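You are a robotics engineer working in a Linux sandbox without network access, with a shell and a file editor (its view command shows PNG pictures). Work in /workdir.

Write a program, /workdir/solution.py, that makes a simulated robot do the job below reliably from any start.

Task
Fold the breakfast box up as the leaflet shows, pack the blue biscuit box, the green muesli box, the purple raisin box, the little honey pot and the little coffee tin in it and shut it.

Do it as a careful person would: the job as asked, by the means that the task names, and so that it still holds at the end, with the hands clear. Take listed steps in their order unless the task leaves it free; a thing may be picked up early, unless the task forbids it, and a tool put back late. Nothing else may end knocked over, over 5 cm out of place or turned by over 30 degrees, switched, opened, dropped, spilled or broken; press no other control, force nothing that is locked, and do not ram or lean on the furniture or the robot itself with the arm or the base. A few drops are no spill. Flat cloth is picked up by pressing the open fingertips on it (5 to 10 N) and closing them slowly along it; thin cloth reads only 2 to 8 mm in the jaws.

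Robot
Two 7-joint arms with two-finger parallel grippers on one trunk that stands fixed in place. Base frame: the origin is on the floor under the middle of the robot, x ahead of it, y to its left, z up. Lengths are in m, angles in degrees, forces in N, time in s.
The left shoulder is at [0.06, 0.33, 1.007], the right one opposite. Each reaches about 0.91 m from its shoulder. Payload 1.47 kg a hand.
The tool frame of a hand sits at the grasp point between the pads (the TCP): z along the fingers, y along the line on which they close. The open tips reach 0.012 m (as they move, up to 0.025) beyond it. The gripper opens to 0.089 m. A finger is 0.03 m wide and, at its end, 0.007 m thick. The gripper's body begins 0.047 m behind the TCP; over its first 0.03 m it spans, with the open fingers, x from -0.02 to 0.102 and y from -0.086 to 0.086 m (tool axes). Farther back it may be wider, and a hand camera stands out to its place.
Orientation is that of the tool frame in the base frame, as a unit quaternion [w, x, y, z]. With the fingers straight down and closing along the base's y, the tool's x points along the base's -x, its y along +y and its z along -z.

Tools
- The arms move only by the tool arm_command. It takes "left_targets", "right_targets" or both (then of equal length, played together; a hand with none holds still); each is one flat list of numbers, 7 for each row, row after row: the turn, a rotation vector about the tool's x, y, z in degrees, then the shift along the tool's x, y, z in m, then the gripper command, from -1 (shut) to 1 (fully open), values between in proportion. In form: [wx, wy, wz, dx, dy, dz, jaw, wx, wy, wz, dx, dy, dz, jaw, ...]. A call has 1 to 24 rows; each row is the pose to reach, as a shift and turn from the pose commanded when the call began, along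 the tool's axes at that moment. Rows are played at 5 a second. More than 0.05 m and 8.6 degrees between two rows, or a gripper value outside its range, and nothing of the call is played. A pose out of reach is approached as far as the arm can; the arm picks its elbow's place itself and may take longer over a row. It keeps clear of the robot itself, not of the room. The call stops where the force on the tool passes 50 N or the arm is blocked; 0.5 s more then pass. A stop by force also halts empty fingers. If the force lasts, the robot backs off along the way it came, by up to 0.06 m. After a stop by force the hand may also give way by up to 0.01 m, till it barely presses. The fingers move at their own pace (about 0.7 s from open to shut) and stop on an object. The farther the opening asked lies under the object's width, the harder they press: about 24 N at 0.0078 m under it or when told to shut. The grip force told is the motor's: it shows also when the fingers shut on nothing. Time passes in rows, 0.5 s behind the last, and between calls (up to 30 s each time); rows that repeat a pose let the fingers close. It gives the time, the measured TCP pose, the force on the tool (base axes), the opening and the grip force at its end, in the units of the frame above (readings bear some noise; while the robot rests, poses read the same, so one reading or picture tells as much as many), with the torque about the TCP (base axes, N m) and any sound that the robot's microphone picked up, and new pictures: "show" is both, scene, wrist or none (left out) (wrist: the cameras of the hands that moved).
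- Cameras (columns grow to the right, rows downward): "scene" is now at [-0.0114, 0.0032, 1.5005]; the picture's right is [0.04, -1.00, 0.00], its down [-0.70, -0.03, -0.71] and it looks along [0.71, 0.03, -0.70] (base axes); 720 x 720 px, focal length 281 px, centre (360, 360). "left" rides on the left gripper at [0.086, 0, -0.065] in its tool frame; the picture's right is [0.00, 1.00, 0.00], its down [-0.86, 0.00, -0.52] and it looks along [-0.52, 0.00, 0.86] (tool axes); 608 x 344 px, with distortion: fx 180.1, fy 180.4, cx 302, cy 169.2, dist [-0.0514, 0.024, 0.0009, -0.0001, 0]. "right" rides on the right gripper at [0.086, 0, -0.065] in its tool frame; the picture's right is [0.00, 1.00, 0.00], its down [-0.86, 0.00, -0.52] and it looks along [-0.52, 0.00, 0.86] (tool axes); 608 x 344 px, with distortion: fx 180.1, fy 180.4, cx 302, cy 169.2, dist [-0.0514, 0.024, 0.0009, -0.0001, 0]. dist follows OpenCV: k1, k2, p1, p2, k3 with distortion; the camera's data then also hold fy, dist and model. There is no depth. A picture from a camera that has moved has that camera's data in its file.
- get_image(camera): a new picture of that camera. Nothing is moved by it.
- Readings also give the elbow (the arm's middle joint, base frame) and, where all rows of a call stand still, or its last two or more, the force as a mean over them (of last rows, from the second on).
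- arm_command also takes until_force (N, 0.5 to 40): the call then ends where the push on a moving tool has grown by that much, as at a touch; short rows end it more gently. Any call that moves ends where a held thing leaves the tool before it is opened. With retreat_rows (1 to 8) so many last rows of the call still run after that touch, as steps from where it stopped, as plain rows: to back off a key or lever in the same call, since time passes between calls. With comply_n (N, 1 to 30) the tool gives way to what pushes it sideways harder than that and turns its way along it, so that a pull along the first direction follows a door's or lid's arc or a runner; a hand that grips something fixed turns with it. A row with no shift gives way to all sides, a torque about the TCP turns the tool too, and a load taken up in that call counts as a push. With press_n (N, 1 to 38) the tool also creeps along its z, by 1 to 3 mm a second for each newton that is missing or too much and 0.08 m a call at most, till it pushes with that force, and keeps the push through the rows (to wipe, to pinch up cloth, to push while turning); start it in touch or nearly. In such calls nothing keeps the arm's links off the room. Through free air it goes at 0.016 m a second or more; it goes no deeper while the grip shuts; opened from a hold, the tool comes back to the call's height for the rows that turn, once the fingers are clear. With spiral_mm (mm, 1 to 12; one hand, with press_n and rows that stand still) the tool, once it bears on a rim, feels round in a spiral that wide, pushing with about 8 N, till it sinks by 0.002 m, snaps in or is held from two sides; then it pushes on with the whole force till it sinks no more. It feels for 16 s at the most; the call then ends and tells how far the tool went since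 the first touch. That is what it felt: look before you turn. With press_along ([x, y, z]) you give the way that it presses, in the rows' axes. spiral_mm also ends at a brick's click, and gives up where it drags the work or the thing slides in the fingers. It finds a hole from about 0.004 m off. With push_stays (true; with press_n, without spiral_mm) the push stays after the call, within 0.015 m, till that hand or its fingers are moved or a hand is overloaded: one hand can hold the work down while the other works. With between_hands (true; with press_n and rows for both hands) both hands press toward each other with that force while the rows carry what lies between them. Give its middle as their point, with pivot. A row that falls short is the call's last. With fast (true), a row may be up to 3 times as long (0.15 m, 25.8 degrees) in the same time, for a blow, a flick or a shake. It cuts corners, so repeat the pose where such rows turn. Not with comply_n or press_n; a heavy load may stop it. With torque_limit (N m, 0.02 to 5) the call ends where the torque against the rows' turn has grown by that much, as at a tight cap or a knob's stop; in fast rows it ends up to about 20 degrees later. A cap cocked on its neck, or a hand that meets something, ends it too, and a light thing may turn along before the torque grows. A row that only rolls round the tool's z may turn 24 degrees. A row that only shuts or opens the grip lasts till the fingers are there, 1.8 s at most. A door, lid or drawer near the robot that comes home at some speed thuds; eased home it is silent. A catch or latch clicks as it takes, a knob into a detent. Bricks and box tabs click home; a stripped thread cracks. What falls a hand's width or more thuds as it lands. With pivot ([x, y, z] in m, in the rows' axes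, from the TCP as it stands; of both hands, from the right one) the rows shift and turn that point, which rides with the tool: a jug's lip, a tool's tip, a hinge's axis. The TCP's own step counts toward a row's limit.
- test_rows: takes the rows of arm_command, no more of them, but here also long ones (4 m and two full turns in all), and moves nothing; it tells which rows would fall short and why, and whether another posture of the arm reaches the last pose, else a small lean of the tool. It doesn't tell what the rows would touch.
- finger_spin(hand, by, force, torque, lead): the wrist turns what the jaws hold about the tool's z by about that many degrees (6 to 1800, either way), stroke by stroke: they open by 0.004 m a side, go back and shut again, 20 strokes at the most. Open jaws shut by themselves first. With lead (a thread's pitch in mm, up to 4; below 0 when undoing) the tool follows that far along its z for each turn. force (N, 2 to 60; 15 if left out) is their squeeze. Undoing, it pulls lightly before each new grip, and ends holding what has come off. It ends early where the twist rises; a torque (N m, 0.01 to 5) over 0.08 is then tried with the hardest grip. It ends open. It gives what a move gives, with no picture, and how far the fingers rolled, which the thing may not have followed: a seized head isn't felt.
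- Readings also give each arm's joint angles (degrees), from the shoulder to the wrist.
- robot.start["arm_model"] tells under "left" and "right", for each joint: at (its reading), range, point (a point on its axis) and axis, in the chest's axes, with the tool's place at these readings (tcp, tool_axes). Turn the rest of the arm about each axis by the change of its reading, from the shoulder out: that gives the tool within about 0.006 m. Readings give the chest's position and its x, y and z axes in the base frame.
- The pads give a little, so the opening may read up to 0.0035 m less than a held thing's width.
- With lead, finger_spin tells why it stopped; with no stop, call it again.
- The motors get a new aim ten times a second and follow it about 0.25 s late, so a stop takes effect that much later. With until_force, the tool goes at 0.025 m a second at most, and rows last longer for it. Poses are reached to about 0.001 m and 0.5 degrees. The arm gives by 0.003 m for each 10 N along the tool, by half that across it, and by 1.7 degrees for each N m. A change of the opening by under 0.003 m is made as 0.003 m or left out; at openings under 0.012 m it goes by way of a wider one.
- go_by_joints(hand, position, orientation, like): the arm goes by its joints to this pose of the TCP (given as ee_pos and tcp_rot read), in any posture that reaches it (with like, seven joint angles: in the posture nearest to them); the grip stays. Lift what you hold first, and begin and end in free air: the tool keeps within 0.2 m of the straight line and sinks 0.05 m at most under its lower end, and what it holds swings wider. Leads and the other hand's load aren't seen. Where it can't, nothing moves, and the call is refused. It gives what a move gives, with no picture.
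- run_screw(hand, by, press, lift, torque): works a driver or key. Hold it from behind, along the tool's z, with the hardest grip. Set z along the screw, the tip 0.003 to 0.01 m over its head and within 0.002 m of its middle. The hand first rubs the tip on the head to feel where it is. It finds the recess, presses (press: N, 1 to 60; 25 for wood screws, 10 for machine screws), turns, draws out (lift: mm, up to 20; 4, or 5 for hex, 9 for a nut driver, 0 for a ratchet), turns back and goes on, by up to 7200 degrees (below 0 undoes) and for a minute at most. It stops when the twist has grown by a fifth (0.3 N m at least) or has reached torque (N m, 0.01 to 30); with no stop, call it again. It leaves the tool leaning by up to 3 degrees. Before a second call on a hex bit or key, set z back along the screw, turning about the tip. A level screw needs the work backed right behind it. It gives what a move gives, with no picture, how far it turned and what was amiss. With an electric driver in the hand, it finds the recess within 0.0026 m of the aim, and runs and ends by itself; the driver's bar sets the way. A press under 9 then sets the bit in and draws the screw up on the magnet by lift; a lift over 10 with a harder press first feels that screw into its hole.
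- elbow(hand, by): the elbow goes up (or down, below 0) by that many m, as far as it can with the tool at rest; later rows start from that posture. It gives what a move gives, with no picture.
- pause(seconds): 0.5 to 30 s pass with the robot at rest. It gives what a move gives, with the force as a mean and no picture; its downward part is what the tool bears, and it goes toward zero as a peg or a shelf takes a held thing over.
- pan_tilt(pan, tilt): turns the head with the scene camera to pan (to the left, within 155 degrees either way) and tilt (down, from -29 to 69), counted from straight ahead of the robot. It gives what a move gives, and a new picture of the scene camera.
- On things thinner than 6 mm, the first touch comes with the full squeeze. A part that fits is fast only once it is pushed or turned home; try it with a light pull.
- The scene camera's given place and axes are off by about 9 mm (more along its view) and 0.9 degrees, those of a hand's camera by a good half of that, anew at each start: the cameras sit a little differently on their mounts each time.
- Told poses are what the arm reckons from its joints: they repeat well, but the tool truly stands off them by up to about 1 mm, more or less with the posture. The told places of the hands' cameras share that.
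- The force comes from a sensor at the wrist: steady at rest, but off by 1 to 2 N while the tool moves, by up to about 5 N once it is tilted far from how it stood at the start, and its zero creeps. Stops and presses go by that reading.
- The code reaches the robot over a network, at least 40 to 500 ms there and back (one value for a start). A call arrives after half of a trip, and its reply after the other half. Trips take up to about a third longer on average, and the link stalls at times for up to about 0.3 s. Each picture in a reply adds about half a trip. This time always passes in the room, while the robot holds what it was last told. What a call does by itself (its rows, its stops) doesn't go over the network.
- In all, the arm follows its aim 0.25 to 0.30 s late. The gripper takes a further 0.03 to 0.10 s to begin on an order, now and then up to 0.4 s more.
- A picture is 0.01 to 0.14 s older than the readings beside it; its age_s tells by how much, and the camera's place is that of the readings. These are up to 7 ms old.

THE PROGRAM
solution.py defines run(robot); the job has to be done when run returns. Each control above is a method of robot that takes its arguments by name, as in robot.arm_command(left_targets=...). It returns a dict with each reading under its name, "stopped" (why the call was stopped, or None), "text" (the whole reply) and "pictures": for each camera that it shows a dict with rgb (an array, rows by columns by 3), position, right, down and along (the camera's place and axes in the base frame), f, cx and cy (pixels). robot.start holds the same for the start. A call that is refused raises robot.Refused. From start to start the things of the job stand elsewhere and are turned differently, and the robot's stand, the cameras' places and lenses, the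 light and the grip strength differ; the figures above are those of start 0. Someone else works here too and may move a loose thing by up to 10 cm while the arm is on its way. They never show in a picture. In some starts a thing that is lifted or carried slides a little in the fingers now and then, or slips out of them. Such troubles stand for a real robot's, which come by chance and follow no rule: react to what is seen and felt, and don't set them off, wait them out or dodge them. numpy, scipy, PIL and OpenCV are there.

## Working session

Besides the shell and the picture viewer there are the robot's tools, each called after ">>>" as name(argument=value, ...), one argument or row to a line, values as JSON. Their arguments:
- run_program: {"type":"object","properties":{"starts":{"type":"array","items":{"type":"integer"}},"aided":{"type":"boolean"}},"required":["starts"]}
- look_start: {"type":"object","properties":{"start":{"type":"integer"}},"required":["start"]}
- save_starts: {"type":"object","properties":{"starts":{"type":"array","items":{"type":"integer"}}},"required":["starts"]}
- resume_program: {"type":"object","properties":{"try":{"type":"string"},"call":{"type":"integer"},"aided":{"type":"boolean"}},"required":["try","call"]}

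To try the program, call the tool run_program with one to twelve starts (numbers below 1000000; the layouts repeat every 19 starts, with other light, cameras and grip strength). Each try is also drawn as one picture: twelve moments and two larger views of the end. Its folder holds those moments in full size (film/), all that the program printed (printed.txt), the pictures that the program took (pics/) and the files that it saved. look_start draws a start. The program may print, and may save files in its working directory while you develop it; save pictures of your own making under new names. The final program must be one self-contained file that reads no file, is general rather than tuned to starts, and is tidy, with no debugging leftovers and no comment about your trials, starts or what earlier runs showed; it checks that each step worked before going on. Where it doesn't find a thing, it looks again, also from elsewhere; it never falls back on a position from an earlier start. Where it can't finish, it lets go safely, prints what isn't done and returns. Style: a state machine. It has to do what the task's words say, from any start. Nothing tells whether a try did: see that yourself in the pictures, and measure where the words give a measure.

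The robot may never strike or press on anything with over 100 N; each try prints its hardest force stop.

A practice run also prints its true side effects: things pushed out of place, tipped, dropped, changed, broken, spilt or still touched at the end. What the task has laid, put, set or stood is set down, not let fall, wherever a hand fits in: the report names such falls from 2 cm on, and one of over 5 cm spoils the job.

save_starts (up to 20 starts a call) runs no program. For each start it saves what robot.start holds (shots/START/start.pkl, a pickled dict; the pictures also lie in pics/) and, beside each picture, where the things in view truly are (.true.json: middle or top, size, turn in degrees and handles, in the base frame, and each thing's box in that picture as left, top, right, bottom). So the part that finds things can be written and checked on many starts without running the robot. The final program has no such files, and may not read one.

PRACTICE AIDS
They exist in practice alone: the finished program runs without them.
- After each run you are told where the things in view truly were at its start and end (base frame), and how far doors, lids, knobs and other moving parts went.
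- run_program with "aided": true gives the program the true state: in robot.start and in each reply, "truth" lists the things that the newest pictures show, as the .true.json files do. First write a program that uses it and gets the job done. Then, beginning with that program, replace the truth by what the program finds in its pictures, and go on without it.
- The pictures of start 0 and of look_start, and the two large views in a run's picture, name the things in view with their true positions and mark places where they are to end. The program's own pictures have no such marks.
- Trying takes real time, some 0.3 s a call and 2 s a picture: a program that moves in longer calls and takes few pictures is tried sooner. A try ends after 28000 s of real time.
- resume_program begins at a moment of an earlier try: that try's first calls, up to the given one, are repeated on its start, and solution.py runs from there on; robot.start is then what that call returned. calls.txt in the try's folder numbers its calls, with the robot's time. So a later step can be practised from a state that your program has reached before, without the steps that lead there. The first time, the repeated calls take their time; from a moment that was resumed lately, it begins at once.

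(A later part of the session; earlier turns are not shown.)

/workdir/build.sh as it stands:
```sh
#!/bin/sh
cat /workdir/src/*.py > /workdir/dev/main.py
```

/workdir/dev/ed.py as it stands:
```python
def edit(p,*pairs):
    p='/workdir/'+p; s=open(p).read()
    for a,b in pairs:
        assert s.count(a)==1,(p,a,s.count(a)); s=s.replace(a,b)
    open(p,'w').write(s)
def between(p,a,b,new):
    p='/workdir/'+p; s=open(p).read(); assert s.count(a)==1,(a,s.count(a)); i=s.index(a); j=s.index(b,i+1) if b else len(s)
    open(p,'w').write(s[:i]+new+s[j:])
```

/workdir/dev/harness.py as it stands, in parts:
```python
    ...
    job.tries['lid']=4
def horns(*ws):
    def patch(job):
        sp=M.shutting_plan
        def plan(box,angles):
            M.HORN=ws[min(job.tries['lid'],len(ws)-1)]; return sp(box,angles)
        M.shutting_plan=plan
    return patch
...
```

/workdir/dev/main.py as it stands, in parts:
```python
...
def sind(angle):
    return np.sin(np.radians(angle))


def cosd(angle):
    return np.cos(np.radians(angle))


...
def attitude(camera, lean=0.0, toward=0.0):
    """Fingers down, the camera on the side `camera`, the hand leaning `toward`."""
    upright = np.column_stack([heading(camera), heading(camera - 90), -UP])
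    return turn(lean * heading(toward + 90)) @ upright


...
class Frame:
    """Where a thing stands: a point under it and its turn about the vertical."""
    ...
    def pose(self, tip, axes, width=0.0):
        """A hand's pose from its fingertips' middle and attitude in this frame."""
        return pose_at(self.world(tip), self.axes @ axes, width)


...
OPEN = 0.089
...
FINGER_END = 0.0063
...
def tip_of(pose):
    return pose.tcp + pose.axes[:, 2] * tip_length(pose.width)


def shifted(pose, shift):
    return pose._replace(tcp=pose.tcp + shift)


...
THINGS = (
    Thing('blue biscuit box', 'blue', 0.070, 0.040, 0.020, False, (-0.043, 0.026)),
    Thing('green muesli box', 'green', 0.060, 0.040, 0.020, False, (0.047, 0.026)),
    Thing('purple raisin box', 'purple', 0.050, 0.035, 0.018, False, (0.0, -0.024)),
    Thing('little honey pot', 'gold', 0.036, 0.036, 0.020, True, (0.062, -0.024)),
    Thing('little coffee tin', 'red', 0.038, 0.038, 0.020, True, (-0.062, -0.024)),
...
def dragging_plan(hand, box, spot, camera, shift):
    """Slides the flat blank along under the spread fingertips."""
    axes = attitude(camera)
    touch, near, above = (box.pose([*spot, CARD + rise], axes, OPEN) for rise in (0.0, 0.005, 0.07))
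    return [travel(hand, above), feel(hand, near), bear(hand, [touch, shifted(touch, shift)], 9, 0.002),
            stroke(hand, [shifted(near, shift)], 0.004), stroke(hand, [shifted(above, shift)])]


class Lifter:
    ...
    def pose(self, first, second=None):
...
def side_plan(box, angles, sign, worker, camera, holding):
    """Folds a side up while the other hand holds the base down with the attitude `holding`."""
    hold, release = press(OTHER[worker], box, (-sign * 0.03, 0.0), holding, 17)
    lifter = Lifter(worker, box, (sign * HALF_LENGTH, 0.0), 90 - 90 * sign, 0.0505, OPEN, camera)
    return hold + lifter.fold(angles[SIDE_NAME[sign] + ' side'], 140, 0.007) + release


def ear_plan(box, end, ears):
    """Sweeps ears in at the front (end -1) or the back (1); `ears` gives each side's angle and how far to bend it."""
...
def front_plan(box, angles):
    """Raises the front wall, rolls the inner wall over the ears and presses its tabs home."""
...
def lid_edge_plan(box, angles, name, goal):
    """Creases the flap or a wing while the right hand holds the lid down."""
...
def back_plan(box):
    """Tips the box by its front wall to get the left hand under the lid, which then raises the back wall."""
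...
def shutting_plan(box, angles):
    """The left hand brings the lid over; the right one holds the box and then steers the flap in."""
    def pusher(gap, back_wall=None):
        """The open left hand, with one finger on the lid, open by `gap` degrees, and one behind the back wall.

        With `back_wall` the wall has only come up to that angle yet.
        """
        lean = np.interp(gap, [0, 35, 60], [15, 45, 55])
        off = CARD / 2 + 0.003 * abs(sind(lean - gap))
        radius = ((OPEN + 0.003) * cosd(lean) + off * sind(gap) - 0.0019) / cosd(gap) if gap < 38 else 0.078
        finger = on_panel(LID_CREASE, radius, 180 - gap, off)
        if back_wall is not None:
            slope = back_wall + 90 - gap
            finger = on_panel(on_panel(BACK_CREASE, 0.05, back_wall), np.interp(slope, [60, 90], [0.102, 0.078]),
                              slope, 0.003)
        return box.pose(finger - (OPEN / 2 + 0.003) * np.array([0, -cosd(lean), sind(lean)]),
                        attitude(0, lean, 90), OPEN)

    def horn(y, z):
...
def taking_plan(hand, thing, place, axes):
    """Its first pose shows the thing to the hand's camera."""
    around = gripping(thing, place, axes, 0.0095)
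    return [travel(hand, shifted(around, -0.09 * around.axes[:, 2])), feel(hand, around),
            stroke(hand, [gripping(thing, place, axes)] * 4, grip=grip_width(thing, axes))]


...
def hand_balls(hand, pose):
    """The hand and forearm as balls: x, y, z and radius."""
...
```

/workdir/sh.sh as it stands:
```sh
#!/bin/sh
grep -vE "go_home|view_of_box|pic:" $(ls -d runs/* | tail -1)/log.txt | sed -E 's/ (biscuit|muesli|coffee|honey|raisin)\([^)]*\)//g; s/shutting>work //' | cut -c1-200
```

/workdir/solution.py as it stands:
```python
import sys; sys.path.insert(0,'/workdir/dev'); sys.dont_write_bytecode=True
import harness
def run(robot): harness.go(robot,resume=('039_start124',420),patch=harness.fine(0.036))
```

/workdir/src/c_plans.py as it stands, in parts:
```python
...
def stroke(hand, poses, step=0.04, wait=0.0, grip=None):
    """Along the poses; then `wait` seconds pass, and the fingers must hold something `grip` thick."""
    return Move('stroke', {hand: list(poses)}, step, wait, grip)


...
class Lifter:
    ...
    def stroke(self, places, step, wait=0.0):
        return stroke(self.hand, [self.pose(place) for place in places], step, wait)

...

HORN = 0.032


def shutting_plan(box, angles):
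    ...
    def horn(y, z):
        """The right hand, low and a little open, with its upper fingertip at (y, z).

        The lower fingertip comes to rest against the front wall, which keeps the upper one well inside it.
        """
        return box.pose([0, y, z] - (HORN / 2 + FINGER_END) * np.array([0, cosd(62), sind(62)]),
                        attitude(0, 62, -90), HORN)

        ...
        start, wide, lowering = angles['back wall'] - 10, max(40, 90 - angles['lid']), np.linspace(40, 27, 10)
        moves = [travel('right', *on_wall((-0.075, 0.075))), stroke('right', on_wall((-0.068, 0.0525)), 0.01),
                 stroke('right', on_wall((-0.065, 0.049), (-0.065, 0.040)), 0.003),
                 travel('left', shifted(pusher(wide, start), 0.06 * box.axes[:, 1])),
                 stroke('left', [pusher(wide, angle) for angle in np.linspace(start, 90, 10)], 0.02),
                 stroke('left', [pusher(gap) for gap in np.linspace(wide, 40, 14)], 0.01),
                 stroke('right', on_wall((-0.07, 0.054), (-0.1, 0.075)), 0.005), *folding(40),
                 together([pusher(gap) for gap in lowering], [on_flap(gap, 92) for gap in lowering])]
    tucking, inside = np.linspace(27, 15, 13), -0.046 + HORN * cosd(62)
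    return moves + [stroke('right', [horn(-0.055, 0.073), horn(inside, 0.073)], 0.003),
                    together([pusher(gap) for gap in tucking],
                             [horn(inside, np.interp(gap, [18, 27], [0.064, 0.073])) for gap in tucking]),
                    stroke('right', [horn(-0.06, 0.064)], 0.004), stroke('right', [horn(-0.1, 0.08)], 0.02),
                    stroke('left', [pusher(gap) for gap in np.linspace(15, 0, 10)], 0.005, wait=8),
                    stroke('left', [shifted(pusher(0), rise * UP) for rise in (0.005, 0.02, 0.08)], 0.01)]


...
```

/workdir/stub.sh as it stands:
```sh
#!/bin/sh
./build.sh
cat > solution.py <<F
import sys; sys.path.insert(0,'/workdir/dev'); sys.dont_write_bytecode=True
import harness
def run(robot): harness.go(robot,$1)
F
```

>>> resume_program(
  try="039_start124",
  call=420,
  aided=true,
)

```text
start 124: the program ran to its end; ended at 1229 s after 34 calls; force stops 0; side effects: none; picture: runs/043_start124/film.png
truly, at the start (base frame, m): breakfast box middle [0.601, -0.032, 0.741], turned -82.0 degrees; blue biscuit box middle [0.603, 0.197, 0.75], turned 65.0 degrees; breakfast box inside top [0.602, -0.031, 0.743], turned -82.0 degrees; green muesli box middle [0.589, -0.287, 0.75], turned 80.0 degrees; purple raisin box middle [0.811, 0.197, 0.749], turned -107.0 degrees; little honey pot middle [0.716, -0.296, 0.75], turned -3.0 degrees; little coffee tin middle [0.605, 0.285, 0.75], turned -61.0 degrees; breakfast box left front ear middle [0.492, 0.082, 0.741], turned to -0.0 degrees (shut 90.0, open 0.0); breakfast box left side middle [0.584, 0.094, 0.741], turned to 0.0 degrees (shut 90.0, open 0.0); breakfast box left back ear middle [0.675, 0.106, 0.741],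 turned to 0.0 degrees (shut 90.0, open 0.0); breakfast box front wall middle [0.51, -0.044, 0.741], turned to -0.0 degrees (shut 90.0, open 0.0); breakfast box wall top middle [0.482, -0.048, 0.741], turned to -0.0 degrees (shut 90.0, open 0.0); breakfast box inner wall middle [0.454, -0.051, 0.741], turned to -0.0 degrees (shut 90.0, open 0.0); breakfast box left lid wing middle [0.765, 0.107, 0.741], turned to 0.0 degrees (shut 90.0, open 0.0); breakfast box back wall middle [0.692, -0.02, 0.741], turned to -0.0 degrees (shut 90.0, open 0.0)
truly, at the end (base frame, m): breakfast box middle [0.561, -0.101, 0.741], turned 0.0 degrees; little coffee tin middle [0.501, -0.125, 0.753], turned -121.0 degrees; breakfast box wall top middle [0.561, -0.164, 0.792], turned to 86.1 degrees (shut 90.0, open 0.0); breakfast box left side middle [0.459, -0.101, 0.767], turned to 89.3 degrees (shut 90.0, open 0.0); breakfast box left lid wing middle [0.464, -0.097, 0.774], turned to 89.2 degrees (shut 90.0, open 0.0); breakfast box front wall middle [0.561, -0.168, 0.767], turned to 89.4 degrees (shut 90.0, open 0.0); breakfast box inner wall middle [0.561, -0.161, 0.767], turned to 93.0 degrees (shut 90.0, open 0.0); breakfast box lid flap middle [0.561, -0.156, 0.772], turned to 87.6 degrees (shut 90.0, open 0.0)
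truly, parts that move: breakfast box left front ear turns from 90 (shut) to 0 (open) degrees: -0 at the start, -0 to -0 on the way, -0 at the end; breakfast box left side turns from 90 (shut) to 0 (open) degrees: 0 at the start, 0 to 89.3 on the way, 89.3 at the end; breakfast box left back ear turns from 90 (shut) to 0 (open) degrees: 0 at the start, 0 to 90.5 on the way, 89.4 at the end; breakfast box front wall turns from 90 (shut) to 0 (open) degrees: -0 at the start, -0 to 90.5 on the way, 89.4 at the end; breakfast box wall top turns from 90 (shut) to 0 (open) degrees: -0 at the start, -0 to 86.2 on the way, 86.1 at the end; breakfast box inner wall turns from 90 (shut) to 0 (open) degrees: -0 at the start, -0 to 93.1 on the way, 93 at the end; breakfast box left lid wing turns from 90 (shut) to 0 (open) degrees: 0 at the start, 0 to 89.3 on the way, 89.2 at the end; breakfast box back wall turns from 90 (shut) to 0 (open) degrees: -0 at the start, -0 to 90.5 on the way, 87.4 at the end
```

```bash
cd /workdir && ./sh.sh | tail -26
```

```text
433 l(-1,33,60) F(0,2,1) w89 r(1,-70,57) F(0,-3,2) w36 BW=89 LID=65 FL=86
434 r(3,-50,52) F(1,-12,1) w37 box(3,8,1;-0,0) FL=114
435 l(2,40,60) F(-1,10,3) w89 r(3,-49,52) F(1,-12,2) w37
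       [90.5, 63.8, 114.2] finger [-46.   74.1] hinge [-44.7 104.5] tip [-45.8  63.1] mid [-45.2  83.8] [-45.  84.] lean [61.2 -0.4  0. ]
436 l(2,39,59) F(0,10,2) w89 r(3,-50,50) F(0,-12,3) w37 FL=112
       [90.5, 65.2, 112.5] finger [-46.4  72.5] hinge [-45.9 101.8] tip [-47.2  60.3] mid [-46.6  81.1] [-46.  81.] lean [61.2 -0.4  0. ]
437 l(1,39,58) F(0,11,3) w89 r(3,-50,48) F(1,-13,3) w38 LID=67 FL=111
       [90.5, 67.4, 110.7] finger [-47.9  69.9] hinge [-47.8  97.5] tip [-48.8  56. ] mid [-48.3  76.7] [-49.  77.] lean [61.3 -0.5  0. ]
438 l(1,38,56) F(0,10,3) w89 r(3,-50,46) F(1,-13,3) w38 LID=69 FL=108
       [90.5, 69.1, 108.5] finger [-47.6  68.1] hinge [-49.1  94.1] tip [-50.5  52.6] mid [-49.8  73.3] [-50.  74.] lean [61.3 -0.5  0. ]
439 l(2,38,55) F(-1,11,3) w89 r(3,-50,43) F(2,-13,2) w37 LID=71 FL=106
       [90.5, 71.2, 106.0] finger [-47.8  65.2] hinge [-50.6  89.8] tip [-52.3  48.4] mid [-51.4  69.1] [-51.  69.] lean [61.1 -0.6  0. ]
440 l(2,37,54) F(-1,12,3) w89 r(2,-50,42) F(0,-13,1) w38 FL=103 rbE=90
       [90.5, 72.7, 102.6] finger [-47.8  64.4] hinge [-51.6  86.7] tip [-54.6  45.4] mid [-53.1  66.1] [-53.  66.] lean [61.  -0.6  0. ]
441 l(2,37,53) F(-2,13,4) w89 r(3,-51,42) F(0,-13,0) w38 LID=74 FL=100
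       [90.5, 74.1, 100.4] finger [-47.9  64.2] hinge [-52.4  83.9] tip [-56.   42.5] mid [-54.2  63.2] [-54.  64.] lean [61.  -0.5  0. ]
442 r(0,-65,42) F(0,-1,0) w35 box(1,0,1;-0,0) FL=98  ## stopped in row 7 (right hand): the held thing left the tool
443 l(0,29,53) F(0,0,3) w89 r(0,-71,43) F(0,0,0) w35 LID=76 FL=96
444 r(0,-111,59) F(0,0,0) w35 BW=88
445 l(-1,25,41) F(0,0,2) w89 box(1,-2,1;-0,0) LID=92 FL=88
446 work>pause l(0,26,41) F(0,0,1) w89 r(0,-111,59) F(0,0,0) w35
447 l(0,26,121) F(0,-1,1) w89
== shutting at 447 t=1211 real=157 cpu=2
   box [ 0.561 -0.101] 0.3 err [0.3 0.3] 0.3 BW=87/87 LID=93/92 FL=79/88
The box is folded, packed and shut.
end t=1229 real=184 cpu=4
```

```bash
cd /workdir && python3 - <<'E'
import sys; sys.path.insert(0,'dev'); from ed import *
edit('src/c_plans.py',("HORN = 0.032\n","HORN_WIDTH = 0.036\nHORN_INSIDE = -0.029\n"),
("(HORN / 2 + FINGER_END)","(HORN_WIDTH / 2 + FINGER_END)"),("attitude(0, 62, -90), HORN)","attitude(0, 62, -90), HORN_WIDTH)"),
("    tucking, inside = np.linspace(27, 15, 13), -0.046 + HORN * cosd(62)\n","    tucking = np.linspace(27, 15, 13)\n"),
("horn(inside, 0.073)","horn(HORN_INSIDE, 0.073)"),("[horn(inside, np","[horn(HORN_INSIDE, np"))
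between('dev/harness.py','def horns(',None,'''def spoil(*kinds):
    def patch(job):
        sp=M.shutting_plan
        def plan(box,angles):
            k=(kinds+('',)*9)[job.tries['lid']]
            M.HORN_WIDTH,M.HORN_INSIDE=(0.022,-0.041) if k=='jam' else (0.036,-0.029)
            p=sp(box,angles)
            if k=='open': p=p[:-6]+[M.stroke('right',[M.shifted(p[-7].paths['right'][-1],-0.07*box.axes[:,1])],0.01),M.stroke('left',[M.shifted(p[-7].paths['left'][-1],box.axes[:,1]*0.14+M.UP*0.05)],0.01)]
            if k=='outside': p=p[:-6]+[M.stroke('right',[M.shifted(p[-7].paths['right'][-1],-0.014*box.axes[:,1])],0.01),M.stroke('left',p[-5].paths['left'],0.005),M.stroke('right',[M.shifted(p[-7].paths['right'][-1],-0.07*box.axes[:,1])],0.01)]+p[-2:]
            return p
        M.shutting_plan=plan
    return patch
''')
E
./stub.sh "resume=('039_start124',420),patch=harness.spoil('jam')"
```

```text
(no output)
```

>>> resume_program(
  try="039_start124",
  call=420,
  aided=true,
)

```text
start 124: the program ran to its end; ended at 1290 s after 51 calls; force stops 0; side effects: none; picture: runs/044_start124/film.png
truly, at the start (base frame, m): breakfast box middle [0.601, -0.032, 0.741], turned -82.0 degrees; blue biscuit box middle [0.603, 0.197, 0.75], turned 65.0 degrees; breakfast box inside top [0.602, -0.031, 0.743], turned -82.0 degrees; green muesli box middle [0.589, -0.287, 0.75], turned 80.0 degrees; purple raisin box middle [0.811, 0.197, 0.749], turned -107.0 degrees; little honey pot middle [0.716, -0.296, 0.75], turned -3.0 degrees; little coffee tin middle [0.605, 0.285, 0.75], turned -61.0 degrees; breakfast box left front ear middle [0.492, 0.082, 0.741], turned to -0.0 degrees (shut 90.0, open 0.0); breakfast box left side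 middle [0.584, 0.094, 0.741], turned to 0.0 degrees (shut 90.0, open 0.0); breakfast box left back ear middle [0.675, 0.106, 0.741], turned to 0.0 degrees (shut 90.0, open 0.0); breakfast box front wall middle [0.51, -0.044, 0.741], turned to -0.0 degrees (shut 90.0, open 0.0); breakfast box wall top middle [0.482, -0.048, 0.741], turned to -0.0 degrees (shut 90.0, open 0.0); breakfast box inner wall middle [0.454, -0.051, 0.741], turned to -0.0 degrees (shut 90.0, open 0.0); breakfast box left lid wing middle [0.765, 0.107, 0.741], turned to 0.0 degrees (shut 90.0, open 0.0); breakfast box back wall middle [0.692, -0.02, 0.741], turned to -0.0 degrees (shut 90.0, open 0.0)
truly, at the end (base frame, m): breakfast box middle [0.564, -0.106, 0.741], turned 0.0 degrees; little coffee tin middle [0.503, -0.131, 0.753], turned -121.0 degrees; breakfast box wall top middle [0.564, -0.169, 0.792], turned to 86.1 degrees (shut 90.0, open 0.0); breakfast box left side middle [0.462, -0.106, 0.767], turned to 89.3 degrees (shut 90.0, open 0.0); breakfast box left lid wing middle [0.466, -0.102, 0.772], turned to 88.7 degrees (shut 90.0, open 0.0); breakfast box front wall middle [0.564, -0.173, 0.767], turned to 89.4 degrees (shut 90.0, open 0.0); breakfast box inner wall middle [0.564, -0.166, 0.767], turned to 93.0 degrees (shut 90.0, open 0.0); breakfast box lid flap middle [0.564, -0.161, 0.77], turned to 86.8 degrees (shut 90.0, open 0.0)
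truly, parts that move: breakfast box left front ear turns from 90 (shut) to 0 (open) degrees: -0 at the start, -0 to -0 on the way, -0 at the end; breakfast box left side turns from 90 (shut) to 0 (open) degrees: 0 at the start, 0 to 89.3 on the way, 89.3 at the end; breakfast box left back ear turns from 90 (shut) to 0 (open) degrees: 0 at the start, 0 to 90.1 on the way, 89.4 at the end; breakfast box front wall turns from 90 (shut) to 0 (open) degrees: -0 at the start, -0 to 90.5 on the way, 89.4 at the end; breakfast box wall top turns from 90 (shut) to 0 (open) degrees: -0 at the start, -0 to 86.3 on the way, 86.1 at the end; breakfast box inner wall turns from 90 (shut) to 0 (open) degrees: -0 at the start, -0 to 93.1 on the way, 93 at the end; breakfast box left lid wing turns from 90 (shut) to 0 (open) degrees: 0 at the start, 0 to 89.3 on the way, 88.7 at the end; breakfast box back wall turns from 90 (shut) to 0 (open) degrees: -0 at the start, -0 to 90.5 on the way, 87.5 at the end
```

```bash
cd /workdir && ./sh.sh | tail -32;  ./stub.sh "resume=('039_start124',420),patch=harness.spoil('open','outside')"
```

```text
433 l(0,33,59) F(-1,3,2) w89 r(1,-67,63) F(0,-3,2) w22 BW=90 LID=65 FL=85
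434 r(2,-56,58) F(1,-10,2) w22 box(2,5,1;-0,0) FL=101
435 l(2,34,59) F(-4,13,10) w90 r(3,-57,51) F(0,-11,6) w22 LID=69 FL=97
436 r(0,-68,48) F(0,0,0) w21 box(3,0,1;-0,0) FL=94
437 r(0,-108,65) F(1,0,0) w21
438 l(0,22,45) F(-1,-1,7) w90 box(3,-3,1;-0,0) LID=85 FL=37
439 work>pause l(0,22,45) F(-1,0,7) w90 r(0,-107,65) F(1,0,0) w21 FL=34
440 l(-1,24,120) F(0,-1,1) w89 BW=80 LID=59 FL=44
== shutting at 440 t=1205 real=128 cpu=2
   box [ 0.562 -0.103] -0.0 err [-0.8 -0.9] -0.0 BW=53/51 LID=46/50 FL=105/44
446 work>travel r(1,-75,75) F(1,0,0) w7 box(1,1,1;0,0)
447 work>travel r(1,-75,75) F(0,0,0) w7 ELBOW 27  ## right hand out of reach, approached as far as the arm can: row 1
448 r(1,-68,53) F(0,0,0) w7
449 r(1,-65,46) F(-5,-1,12) w8
450 work>travel l(-1,198,77) F(0,0,1) w89
451 l(0,44,71) F(1,2,2) w89 BW=84 LID=56
452 l(-1,40,67) F(1,2,2) w89 BW=87
453 r(1,-100,75) F(0,0,0) w7 box(2,-1,1;0,0) BW=83 LID=60
454 r(1,-71,119) F(1,0,0) w36
455 r(1,-61,84) F(1,-2,2) w36 FL=80
456 l(-1,33,59) F(-1,2,1) w89 r(1,-70,57) F(1,-2,1) w36 BW=85 LID=70 FL=84
457 r(3,-50,51) F(2,-12,1) w27 box(4,10,3;0,2) BW=90 FL=103
458 l(2,38,52) F(-1,12,3) w89 r(3,-50,43) F(2,-12,0) w37 box(4,11,1;0,0) LID=76 FL=100
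459 r(1,-71,42) F(0,0,0) w35 box(1,-2,1;0,0) BW=86 LID=79 FL=94
460 r(1,-110,58) F(1,1,0) w35
461 l(0,25,40) F(0,0,3) w89 LID=93 FL=87
462 work>pause l(0,25,40) F(0,0,2) w89 r(1,-111,58) F(1,0,0) w35
463 l(0,24,121) F(0,0,1) w89
== shutting at 463 t=1271 real=280 cpu=6
   box [ 0.563 -0.106] -0.0 err [-0.5 -0.3] -0.0 BW=86/88 LID=94/93 FL=49/87
The box is folded, packed and shut.
end t=1290 real=315 cpu=8
```

>>> resume_program(
  try="039_start124",
  call=420,
  aided=true,
)

```text
start 124: the program ran to its end; ended at 1333 s after 66 calls; force stops 0; side effects: none; picture: runs/045_start124/film.png
truly, at the start (base frame, m): breakfast box middle [0.601, -0.032, 0.741], turned -82.0 degrees; blue biscuit box middle [0.603, 0.197, 0.75], turned 65.0 degrees; breakfast box inside top [0.602, -0.031, 0.743], turned -82.0 degrees; green muesli box middle [0.589, -0.287, 0.75], turned 80.0 degrees; purple raisin box middle [0.811, 0.197, 0.749], turned -107.0 degrees; little honey pot middle [0.716, -0.296, 0.75], turned -3.0 degrees; little coffee tin middle [0.605, 0.285, 0.75], turned -61.0 degrees; breakfast box left front ear middle [0.492, 0.082, 0.741], turned to -0.0 degrees (shut 90.0, open 0.0); breakfast box left side middle [0.584, 0.094, 0.741], turned to 0.0 degrees (shut 90.0, open 0.0); breakfast box left back ear middle [0.675, 0.106, 0.741], turned to 0.0 degrees (shut 90.0, open 0.0); breakfast box front wall middle [0.51, -0.044, 0.741], turned to -0.0 degrees (shut 90.0, open 0.0); breakfast box wall top middle [0.482, -0.048, 0.741], turned to -0.0 degrees (shut 90.0, open 0.0); breakfast box inner wall middle [0.454, -0.051, 0.741], turned to -0.0 degrees (shut 90.0, open 0.0); breakfast box left lid wing middle [0.765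, 0.107, 0.741], turned to 0.0 degrees (shut 90.0, open 0.0); breakfast box back wall middle [0.692, -0.02, 0.741], turned to -0.0 degrees (shut 90.0, open 0.0)
truly, at the end (base frame, m): breakfast box middle [0.562, -0.103, 0.741], turned 1.0 degrees; little coffee tin middle [0.501, -0.129, 0.753], turned -120.0 degrees; breakfast box wall top middle [0.563, -0.166, 0.792], turned to 86.0 degrees (shut 90.0, open 0.0); breakfast box left side middle [0.46, -0.104, 0.767], turned to 89.2 degrees (shut 90.0, open 0.0); breakfast box left lid wing middle [0.464, -0.1, 0.774], turned to 88.8 degrees (shut 90.0, open 0.0); breakfast box front wall middle [0.563, -0.17, 0.767], turned to 89.4 degrees (shut 90.0, open 0.0); breakfast box inner wall middle [0.563, -0.163, 0.767], turned to 93.2 degrees (shut 90.0, open 0.0); breakfast box lid flap middle [0.563, -0.158, 0.773], turned to 87.9 degrees (shut 90.0, open 0.0)
truly, parts that move: breakfast box left front ear turns from 90 (shut) to 0 (open) degrees: -0 at the start, -0 to -0 on the way, -0 at the end; breakfast box left side turns from 90 (shut) to 0 (open) degrees: 0 at the start, 0 to 89.3 on the way, 89.2 at the end; breakfast box left back ear turns from 90 (shut) to 0 (open) degrees: 0 at the start, 0 to 90.1 on the way, 89.4 at the end; breakfast box front wall turns from 90 (shut) to 0 (open) degrees: -0 at the start, -0 to 90.5 on the way, 89.4 at the end; breakfast box wall top turns from 90 (shut) to 0 (open) degrees: -0 at the start, -0 to 86.1 on the way, 86 at the end; breakfast box inner wall turns from 90 (shut) to 0 (open) degrees: -0 at the start, -0 to 93.2 on the way, 93.2 at the end; breakfast box left lid wing turns from 90 (shut) to 0 (open) degrees: 0 at the start, 0 to 89.3 on the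 way, 88.8 at the end; breakfast box back wall turns from 90 (shut) to 0 (open) degrees: -0 at the start, -0 to 90.5 on the way, 87.4 at the end
```

```bash
cd /workdir && ./sh.sh | tail -n +12
```

```text
433 l(1,34,61) F(0,3,2) w89 r(1,-70,57) F(0,-3,2) w36 BW=90 LID=64 FL=86
434 r(1,-139,56) F(0,0,0) w36 box(1,0,1;-0,0) LID=62 FL=48
435 l(0,173,109) F(0,-1,1) w89 BW=49 LID=32
== shutting at 435 t=1188 real=100 cpu=2
   box [ 0.56  -0.099] 0.4 err [-1.3 -0.3] 0.4 BW=60/49 LID=19/32 FL=50/47
439 work>travel r(0,-75,75) F(0,0,0) w8
440 work>travel r(1,-75,75) F(0,0,0) w8 ELBOW 29  ## right hand out of reach, approached as far as the arm can: row 1
441 r(1,-68,53) F(1,0,0) w8
442 r(1,-65,46) F(-4,-1,12) w10
443 work>travel l(0,223,88) F(0,0,1) w89
444 l(0,70,87) F(0,0,1) w89 BW=76 LID=42
445 l(0,40,69) F(1,0,2) w89 BW=88 LID=53
446 r(1,-100,75) F(0,0,0) w8
447 r(1,-71,119) F(1,0,0) w36
448 r(1,-61,85) F(1,-3,2) w36 BW=85 LID=57 FL=81
449 l(1,34,61) F(0,3,2) w89 r(1,-70,57) F(0,-3,2) w36 BW=87 LID=66 FL=85
450 r(1,-83,56) F(1,-1,1) w36 BW=90 FL=67
451 l(1,29,53) F(0,0,2) w89 LID=73 FL=48
452 r(1,-139,57) F(0,0,0) w36
453 l(1,25,46) F(0,0,7) w89 LID=86 FL=34
454 work>pause l(1,25,45) F(1,0,6) w89 r(1,-139,57) F(0,0,0) w36 FL=32
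455 l(1,25,122) F(0,0,1) w89 BW=80 LID=59 FL=38
== shutting at 455 t=1248 real=204 cpu=5
   box [ 0.561 -0.1  ] 0.6 err [-0.2 -0.5] -0.4 BW=47/50 LID=54/50 FL=43/39
461 work>travel r(1,-75,75) F(0,0,0) w9
462 work>travel r(1,-75,75) F(1,0,0) w9 ELBOW 26  ## right hand out of reach, approached as far as the arm can: row 1
463 r(2,-68,53) F(0,0,0) w9
464 r(1,-65,46) F(-4,-1,10) w10
465 work>travel l(0,206,77) F(0,0,1) w89
466 l(0,41,71) F(0,2,2) w89 BW=85 LID=56
467 l(0,41,69) F(1,2,2) w89
468 r(1,-100,75) F(0,0,0) w9 box(1,-3,1;0,0) BW=82 LID=60
469 r(0,-71,118) F(0,0,0) w36
470 r(2,-61,84) F(0,-3,2) w36 FL=81
471 l(1,33,61) F(0,2,2) w89 r(1,-71,57) F(0,-3,1) w36 BW=84 LID=69 FL=84
472 r(3,-50,52) F(0,-12,3) w36 box(3,9,1;0,0) BW=90 LID=64 FL=110
473 l(4,37,54) F(-1,12,5) w89 r(3,-50,43) F(1,-12,0) w37 LID=74 FL=100
474 r(1,-71,43) F(0,0,0) w35 box(1,-3,1;0,0) BW=86 LID=78 FL=93
475 r(1,-111,59) F(0,0,0) w35
476 l(0,25,42) F(0,0,3) w89 LID=91 FL=88
477 work>pause l(0,25,42) F(0,-1,2) w89 r(1,-112,59) F(0,0,0) w35
478 l(1,25,121) F(0,0,1) w89
== shutting at 478 t=1314 real=413 cpu=9
   box [ 0.563 -0.103] 0.6 err [0.6 0.1] -0.4 BW=86/87 LID=93/92 FL=52/88
The box is folded, packed and shut.
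end t=1333 real=459 cpu=11
```

```bash
cd /workdir && sed -i 's/(0.022,-0.041)/(0.025,-0.038)/' dev/harness.py; ./stub.sh "resume=('039_start124',420),patch=harness.spoil('jam')"
```

```text
(no output)
```

>>> resume_program(
  try="039_start124",
  call=420,
  aided=true,
)

```text
start 124: the program ran to its end; ended at 1254 s after 38 calls; force stops 1, the hardest at 50 N; side effects: none; picture: runs/046_start124/film.png
truly, at the start (base frame, m): breakfast box middle [0.601, -0.032, 0.741], turned -82.0 degrees; blue biscuit box middle [0.603, 0.197, 0.75], turned 65.0 degrees; breakfast box inside top [0.602, -0.031, 0.743], turned -82.0 degrees; green muesli box middle [0.589, -0.287, 0.75], turned 80.0 degrees; purple raisin box middle [0.811, 0.197, 0.749], turned -107.0 degrees; little honey pot middle [0.716, -0.296, 0.75], turned -3.0 degrees; little coffee tin middle [0.605, 0.285, 0.75], turned -61.0 degrees; breakfast box left front ear middle [0.492, 0.082, 0.741], turned to -0.0 degrees (shut 90.0, open 0.0); breakfast box left side middle [0.584, 0.094, 0.741], turned to 0.0 degrees (shut 90.0, open 0.0); breakfast box left back ear middle [0.675, 0.106, 0.741], turned to 0.0 degrees (shut 90.0, open 0.0); breakfast box front wall middle [0.51, -0.044, 0.741], turned to -0.0 degrees (shut 90.0, open 0.0); breakfast box wall top middle [0.482, -0.048, 0.741], turned to -0.0 degrees (shut 90.0, open 0.0); breakfast box inner wall middle [0.454, -0.051, 0.741], turned to -0.0 degrees (shut 90.0, open 0.0); breakfast box left lid wing middle [0.765, 0.107, 0.741], turned to 0.0 degrees (shut 90.0, open 0.0); breakfast box back wall middle [0.692, -0.02, 0.741], turned to -0.0 degrees (shut 90.0, open 0.0)
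truly, at the end (base frame, m): breakfast box middle [0.561, -0.1, 0.741], turned 0.0 degrees; little coffee tin middle [0.501, -0.125, 0.753], turned -121.0 degrees; breakfast box wall top middle [0.561, -0.164, 0.792], turned to 86.1 degrees (shut 90.0, open 0.0); breakfast box left side middle [0.459, -0.1, 0.767], turned to 89.3 degrees (shut 90.0, open 0.0); breakfast box left lid wing middle [0.464, -0.096, 0.774], turned to 89.2 degrees (shut 90.0, open 0.0); breakfast box front wall middle [0.561, -0.167, 0.767], turned to 89.4 degrees (shut 90.0, open 0.0); breakfast box inner wall middle [0.561, -0.16, 0.767], turned to 93.1 degrees (shut 90.0, open 0.0); breakfast box lid flap middle [0.561, -0.155, 0.773], turned to 87.8 degrees (shut 90.0, open 0.0)
truly, parts that move: breakfast box left front ear turns from 90 (shut) to 0 (open) degrees: -0 at the start, -0 to -0 on the way, -0 at the end; breakfast box left side turns from 90 (shut) to 0 (open) degrees: 0 at the start, 0 to 89.3 on the way, 89.3 at the end; breakfast box left back ear turns from 90 (shut) to 0 (open) degrees: 0 at the start, 0 to 90.3 on the way, 89.4 at the end; breakfast box front wall turns from 90 (shut) to 0 (open) degrees: -0 at the start, -0 to 90.5 on the way, 89.4 at the end; breakfast box wall top turns from 90 (shut) to 0 (open) degrees: -0 at the start, -0 to 86.2 on the way, 86.1 at the end; breakfast box inner wall turns from 90 (shut) to 0 (open) degrees: -0 at the start, -0 to 93.1 on the way, 93.1 at the end; breakfast box left lid wing turns from 90 (shut) to 0 (open) degrees: 0 at the start, 0 to 89.3 on the way, 89.2 at the end; breakfast box back wall turns from 90 (shut) to 0 (open) degrees: -0 at the start, -0 to 90.5 on the way, 87.4 at the end
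```

```bash
cd /workdir && ./sh.sh | tail -n +14
```

```text
438 work>travel l(0,284,41) F(1,1,3) w89
439 l(-2,96,91) F(1,1,1) w89 BW=88 LID=5
440 l(-2,40,69) F(0,1,2) w89 BW=90 lbE=90 LID=49
441 r(0,-100,74) F(0,0,0) w8
442 r(0,-71,118) F(0,0,0) w36 box(1,-2,1;-0,0)
443 r(1,-62,84) F(1,-3,2) w36 box(2,2,1;-0,0) BW=87 LID=56 FL=81
444 l(-1,34,61) F(0,2,1) w89 r(0,-71,56) F(-1,-3,2) w36 BW=90 LID=65 FL=85
445 r(2,-50,51) F(1,-12,2) w37 box(4,8,1;-0,0) FL=115
446 l(1,37,54) F(-1,12,3) w89 r(2,-51,41) F(1,-13,1) w38 box(4,10,1;-0,0) LID=74 FL=102 rbE=90
447 r(0,-72,42) F(0,0,0) w35 box(1,0,1;-0,0) FL=98
448 r(0,-112,58) F(0,0,0) w35
449 l(-1,24,42) F(0,0,3) w89 box(1,-2,1;-0,0) BW=87 LID=91 FL=88
450 work>pause l(-1,24,42) F(0,-1,2) w89 r(0,-112,58) F(0,0,0) w35
451 l(-2,25,121) F(0,0,1) w89
== shutting at 451 t=1236 real=298 cpu=5
   box [ 0.562 -0.1  ] 0.3 err [0.6 0.2] 0.3 BW=87/87 LID=93/92 FL=49/88
The box is folded, packed and shut.
end t=1254 real=346 cpu=7
```

```bash
cd /workdir && head -18 runs/046_start124/log.txt | cut -c1-330
```

```text
421 view_of_box>travel r(-45,40,218) F(0,0,0) w88 box(5,1,1;0,0) BW=42 IW=93 lbE=88 lW=89 lS=89 FL=44 rW=89 WT=86
422 look_at_box>view_of_box pic:right
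   box [ 0.56  -0.099] 0.2 err [-0.4 -0.4] 0.2
423 work>travel r(1,-75,75) F(1,0,0) w7 box(0,0,1;-0,0) FW=89 rbE=89 rS=89
424 shutting>work r(1,-68,53) F(0,0,0) w7
425 shutting>work r(1,-65,46) F(-4,-2,12) w8
426 work>travel l(0,285,42) F(-1,0,3) w89  ## stopped in row 20 (left hand): the force on the tool passed its limit at 50 N (the readings are from after the stop)
Trouble in shutting the lid: stopped in row 20 (left hand): the force on the tool passed its limit at 50 N (the readings are from after the stop); the commanded pose is now the measured one
427 recover r(2,-123,85) F(1,0,0) w19
428 recover l(1,342,83) F(0,0,1) w89
429 go_home>travel r(-261,-319,218) F(0,0,0) w88
430 go_home>travel r(-262,-319,219) F(0,0,0) w88 ELBOW 42  ## right hand out of reach, approached as far as the arm can: row 1
431 go_home>travel l(-257,522,218) F(0,0,1) w89
432 go_home>travel l(-257,521,219) F(0,0,1) w89
== shutting at 432 t=1180 real=88 cpu=2
433 view_of_box>travel r(-44,40,212) F(0,0,0) w88
434 look_at_box>view_of_box pic:right
   box [ 0.56  -0.098] 0.5 err [-0.6 -0. ] 0.5 BW=42/42 LID=0/0 FL=45/44
```

```bash
cd /workdir && python3 - <<'E'
import sys; sys.path.insert(0,'dev'); from ed import *
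edit('src/c_plans.py',("""        return box.pose(finger - (OPEN / 2 + 0.003) * np.array([0, -cosd(lean), sind(lean)]),
                        attitude(0, lean, 90), OPEN)
""","""        width = min(OPEN, (finger[2] - 0.025) / sind(lean))
        return box.pose(finger - (width / 2 + 0.003) * np.array([0, -cosd(lean), sind(lean)]),
                        attitude(0, lean, 90), width)
"""))
E
./build.sh; cat > dev/t_low.py <<'E'
import sys; sys.path.insert(0,'/workdir/dev'); sys.dont_write_bytecode=True
import main as M,numpy as np
b=M.Frame(0.52,-0.1,0,0); A=dict(M.FLAT)
def low(h,p):
    t=M.tip_of(p); f=min((t+p.axes@[x*0.015,s*(p.width/2+y),0])[2] for x in(-1,1) for s in(-1,1) for y in (0,M.FINGER_END))
    B=M.hand_balls(h,p); k=[2,3,6,7,8,9,10]; return f*1000,(B[k,2]-B[k,3]).min()*1000
L={**A,**M.FRONT_LOCKED}
th=M.THINGS[0]; pl=M.Frame(0.5,0.2,0,0)
P={'side':M.side_plan(b,A,1,'right',1,M.attitude(0,24,90)),'side2':M.side_plan(b,{**A,'right side':30},1,'right',1,M.attitude(0,24,0)),'ear':M.ear_plan(b,1,{1:(0,162)}),'front':M.front_plan(b,A),
'flap':M.lid_edge_plan(b,A,'flap',90),'wing':M.lid_edge_plan(b,A,'left wing',153),'back':M.back_plan(b),'drag':M.dragging_plan('left',b,(0,0),0,np.array([0.05,0,0])),
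'take30':M.taking_plan('left',th,pl,M.attitude(90,30,90)),'take-30':M.taking_plan('left',th,pl,M.attitude(90,-30,90)),'take':M.taking_plan('left',th,pl,M.attitude(90))}
for bw,l in((34,0),(44,0),(39,50),(86,76)): P[f'shut{bw},{l}']=M.shutting_plan(b,{**L,'back wall':bw,'lid':l})
for n,plan in P.items():
    print(n,' '.join(f'{m.kind[:2]}{h[0]}:{min(low(h,p)[0] for p in ps):.0f}/{min(low(h,p)[1] for p in ps):.0f}' for m in plan for h,ps in m.paths.items() if min(low(h,p)[0] for p in ps)<25 or min(low(h,p)[1] for p in ps)<25))
print([round(M.shutting_plan(b,{**L,'back wall':44})[i].paths['left'][j].width,3) for i,j in ((4,0),(4,3),(4,-1),(5,-1),(-2,-1))])
E
python3 dev/t_low.py
```

```text
side fel:8/53 bel:3/48 fer:6/52 ber:-0/46 str:4/50 stl:8/53
side2 fel:8/44 bel:3/39 fer:10/56 str:10/56 stl:8/44
ear fer:8/58 ber:3/53 fel:16/74 stl:16/74 stl:16/74 str:8/58
front fel:9/67 stl:6/64 stl:-4/54 fer:6/63 ber:-0/56 str:4/61 str:7/66 str:7/65 str:14/72 str:14/73 stl:6/64 stl:6/64
flap fer:8/55 ber:3/50 fel:6/52 bel:-0/46 stl:3/50 str:8/55
wing fer:8/52 ber:3/47 fel:6/65 bel:-0/56 stl:4/62 stl:16/75 stl:16/75 str:8/52
back fer:11/69 str:8/66 str:8/63 fel:15/26 stl:15/26 str:8/63 stl:21/32 str:8/66
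drag fel:8/54 bel:3/49 stl:8/54
take30 fel:9/25 stl:1/25
take-30 fel:9/53 stl:1/53
take fel:14/61 stl:6/61
shut34,0 trl:17/31 stl:17/28 tor:21/25 str:21/25
shut44,0 trl:17/30 stl:17/28 tor:21/25 str:21/25
shut39,50 tor:21/25 str:21/25
shut86,76 tor:21/25 str:21/25
[np.float64(0.072), 0.089, 0.089, 0.089, 0.089]
```

```bash
cd /workdir && ./stub.sh "" && cp dev/main.py v/main_047.py
```

```text
(no output)
```

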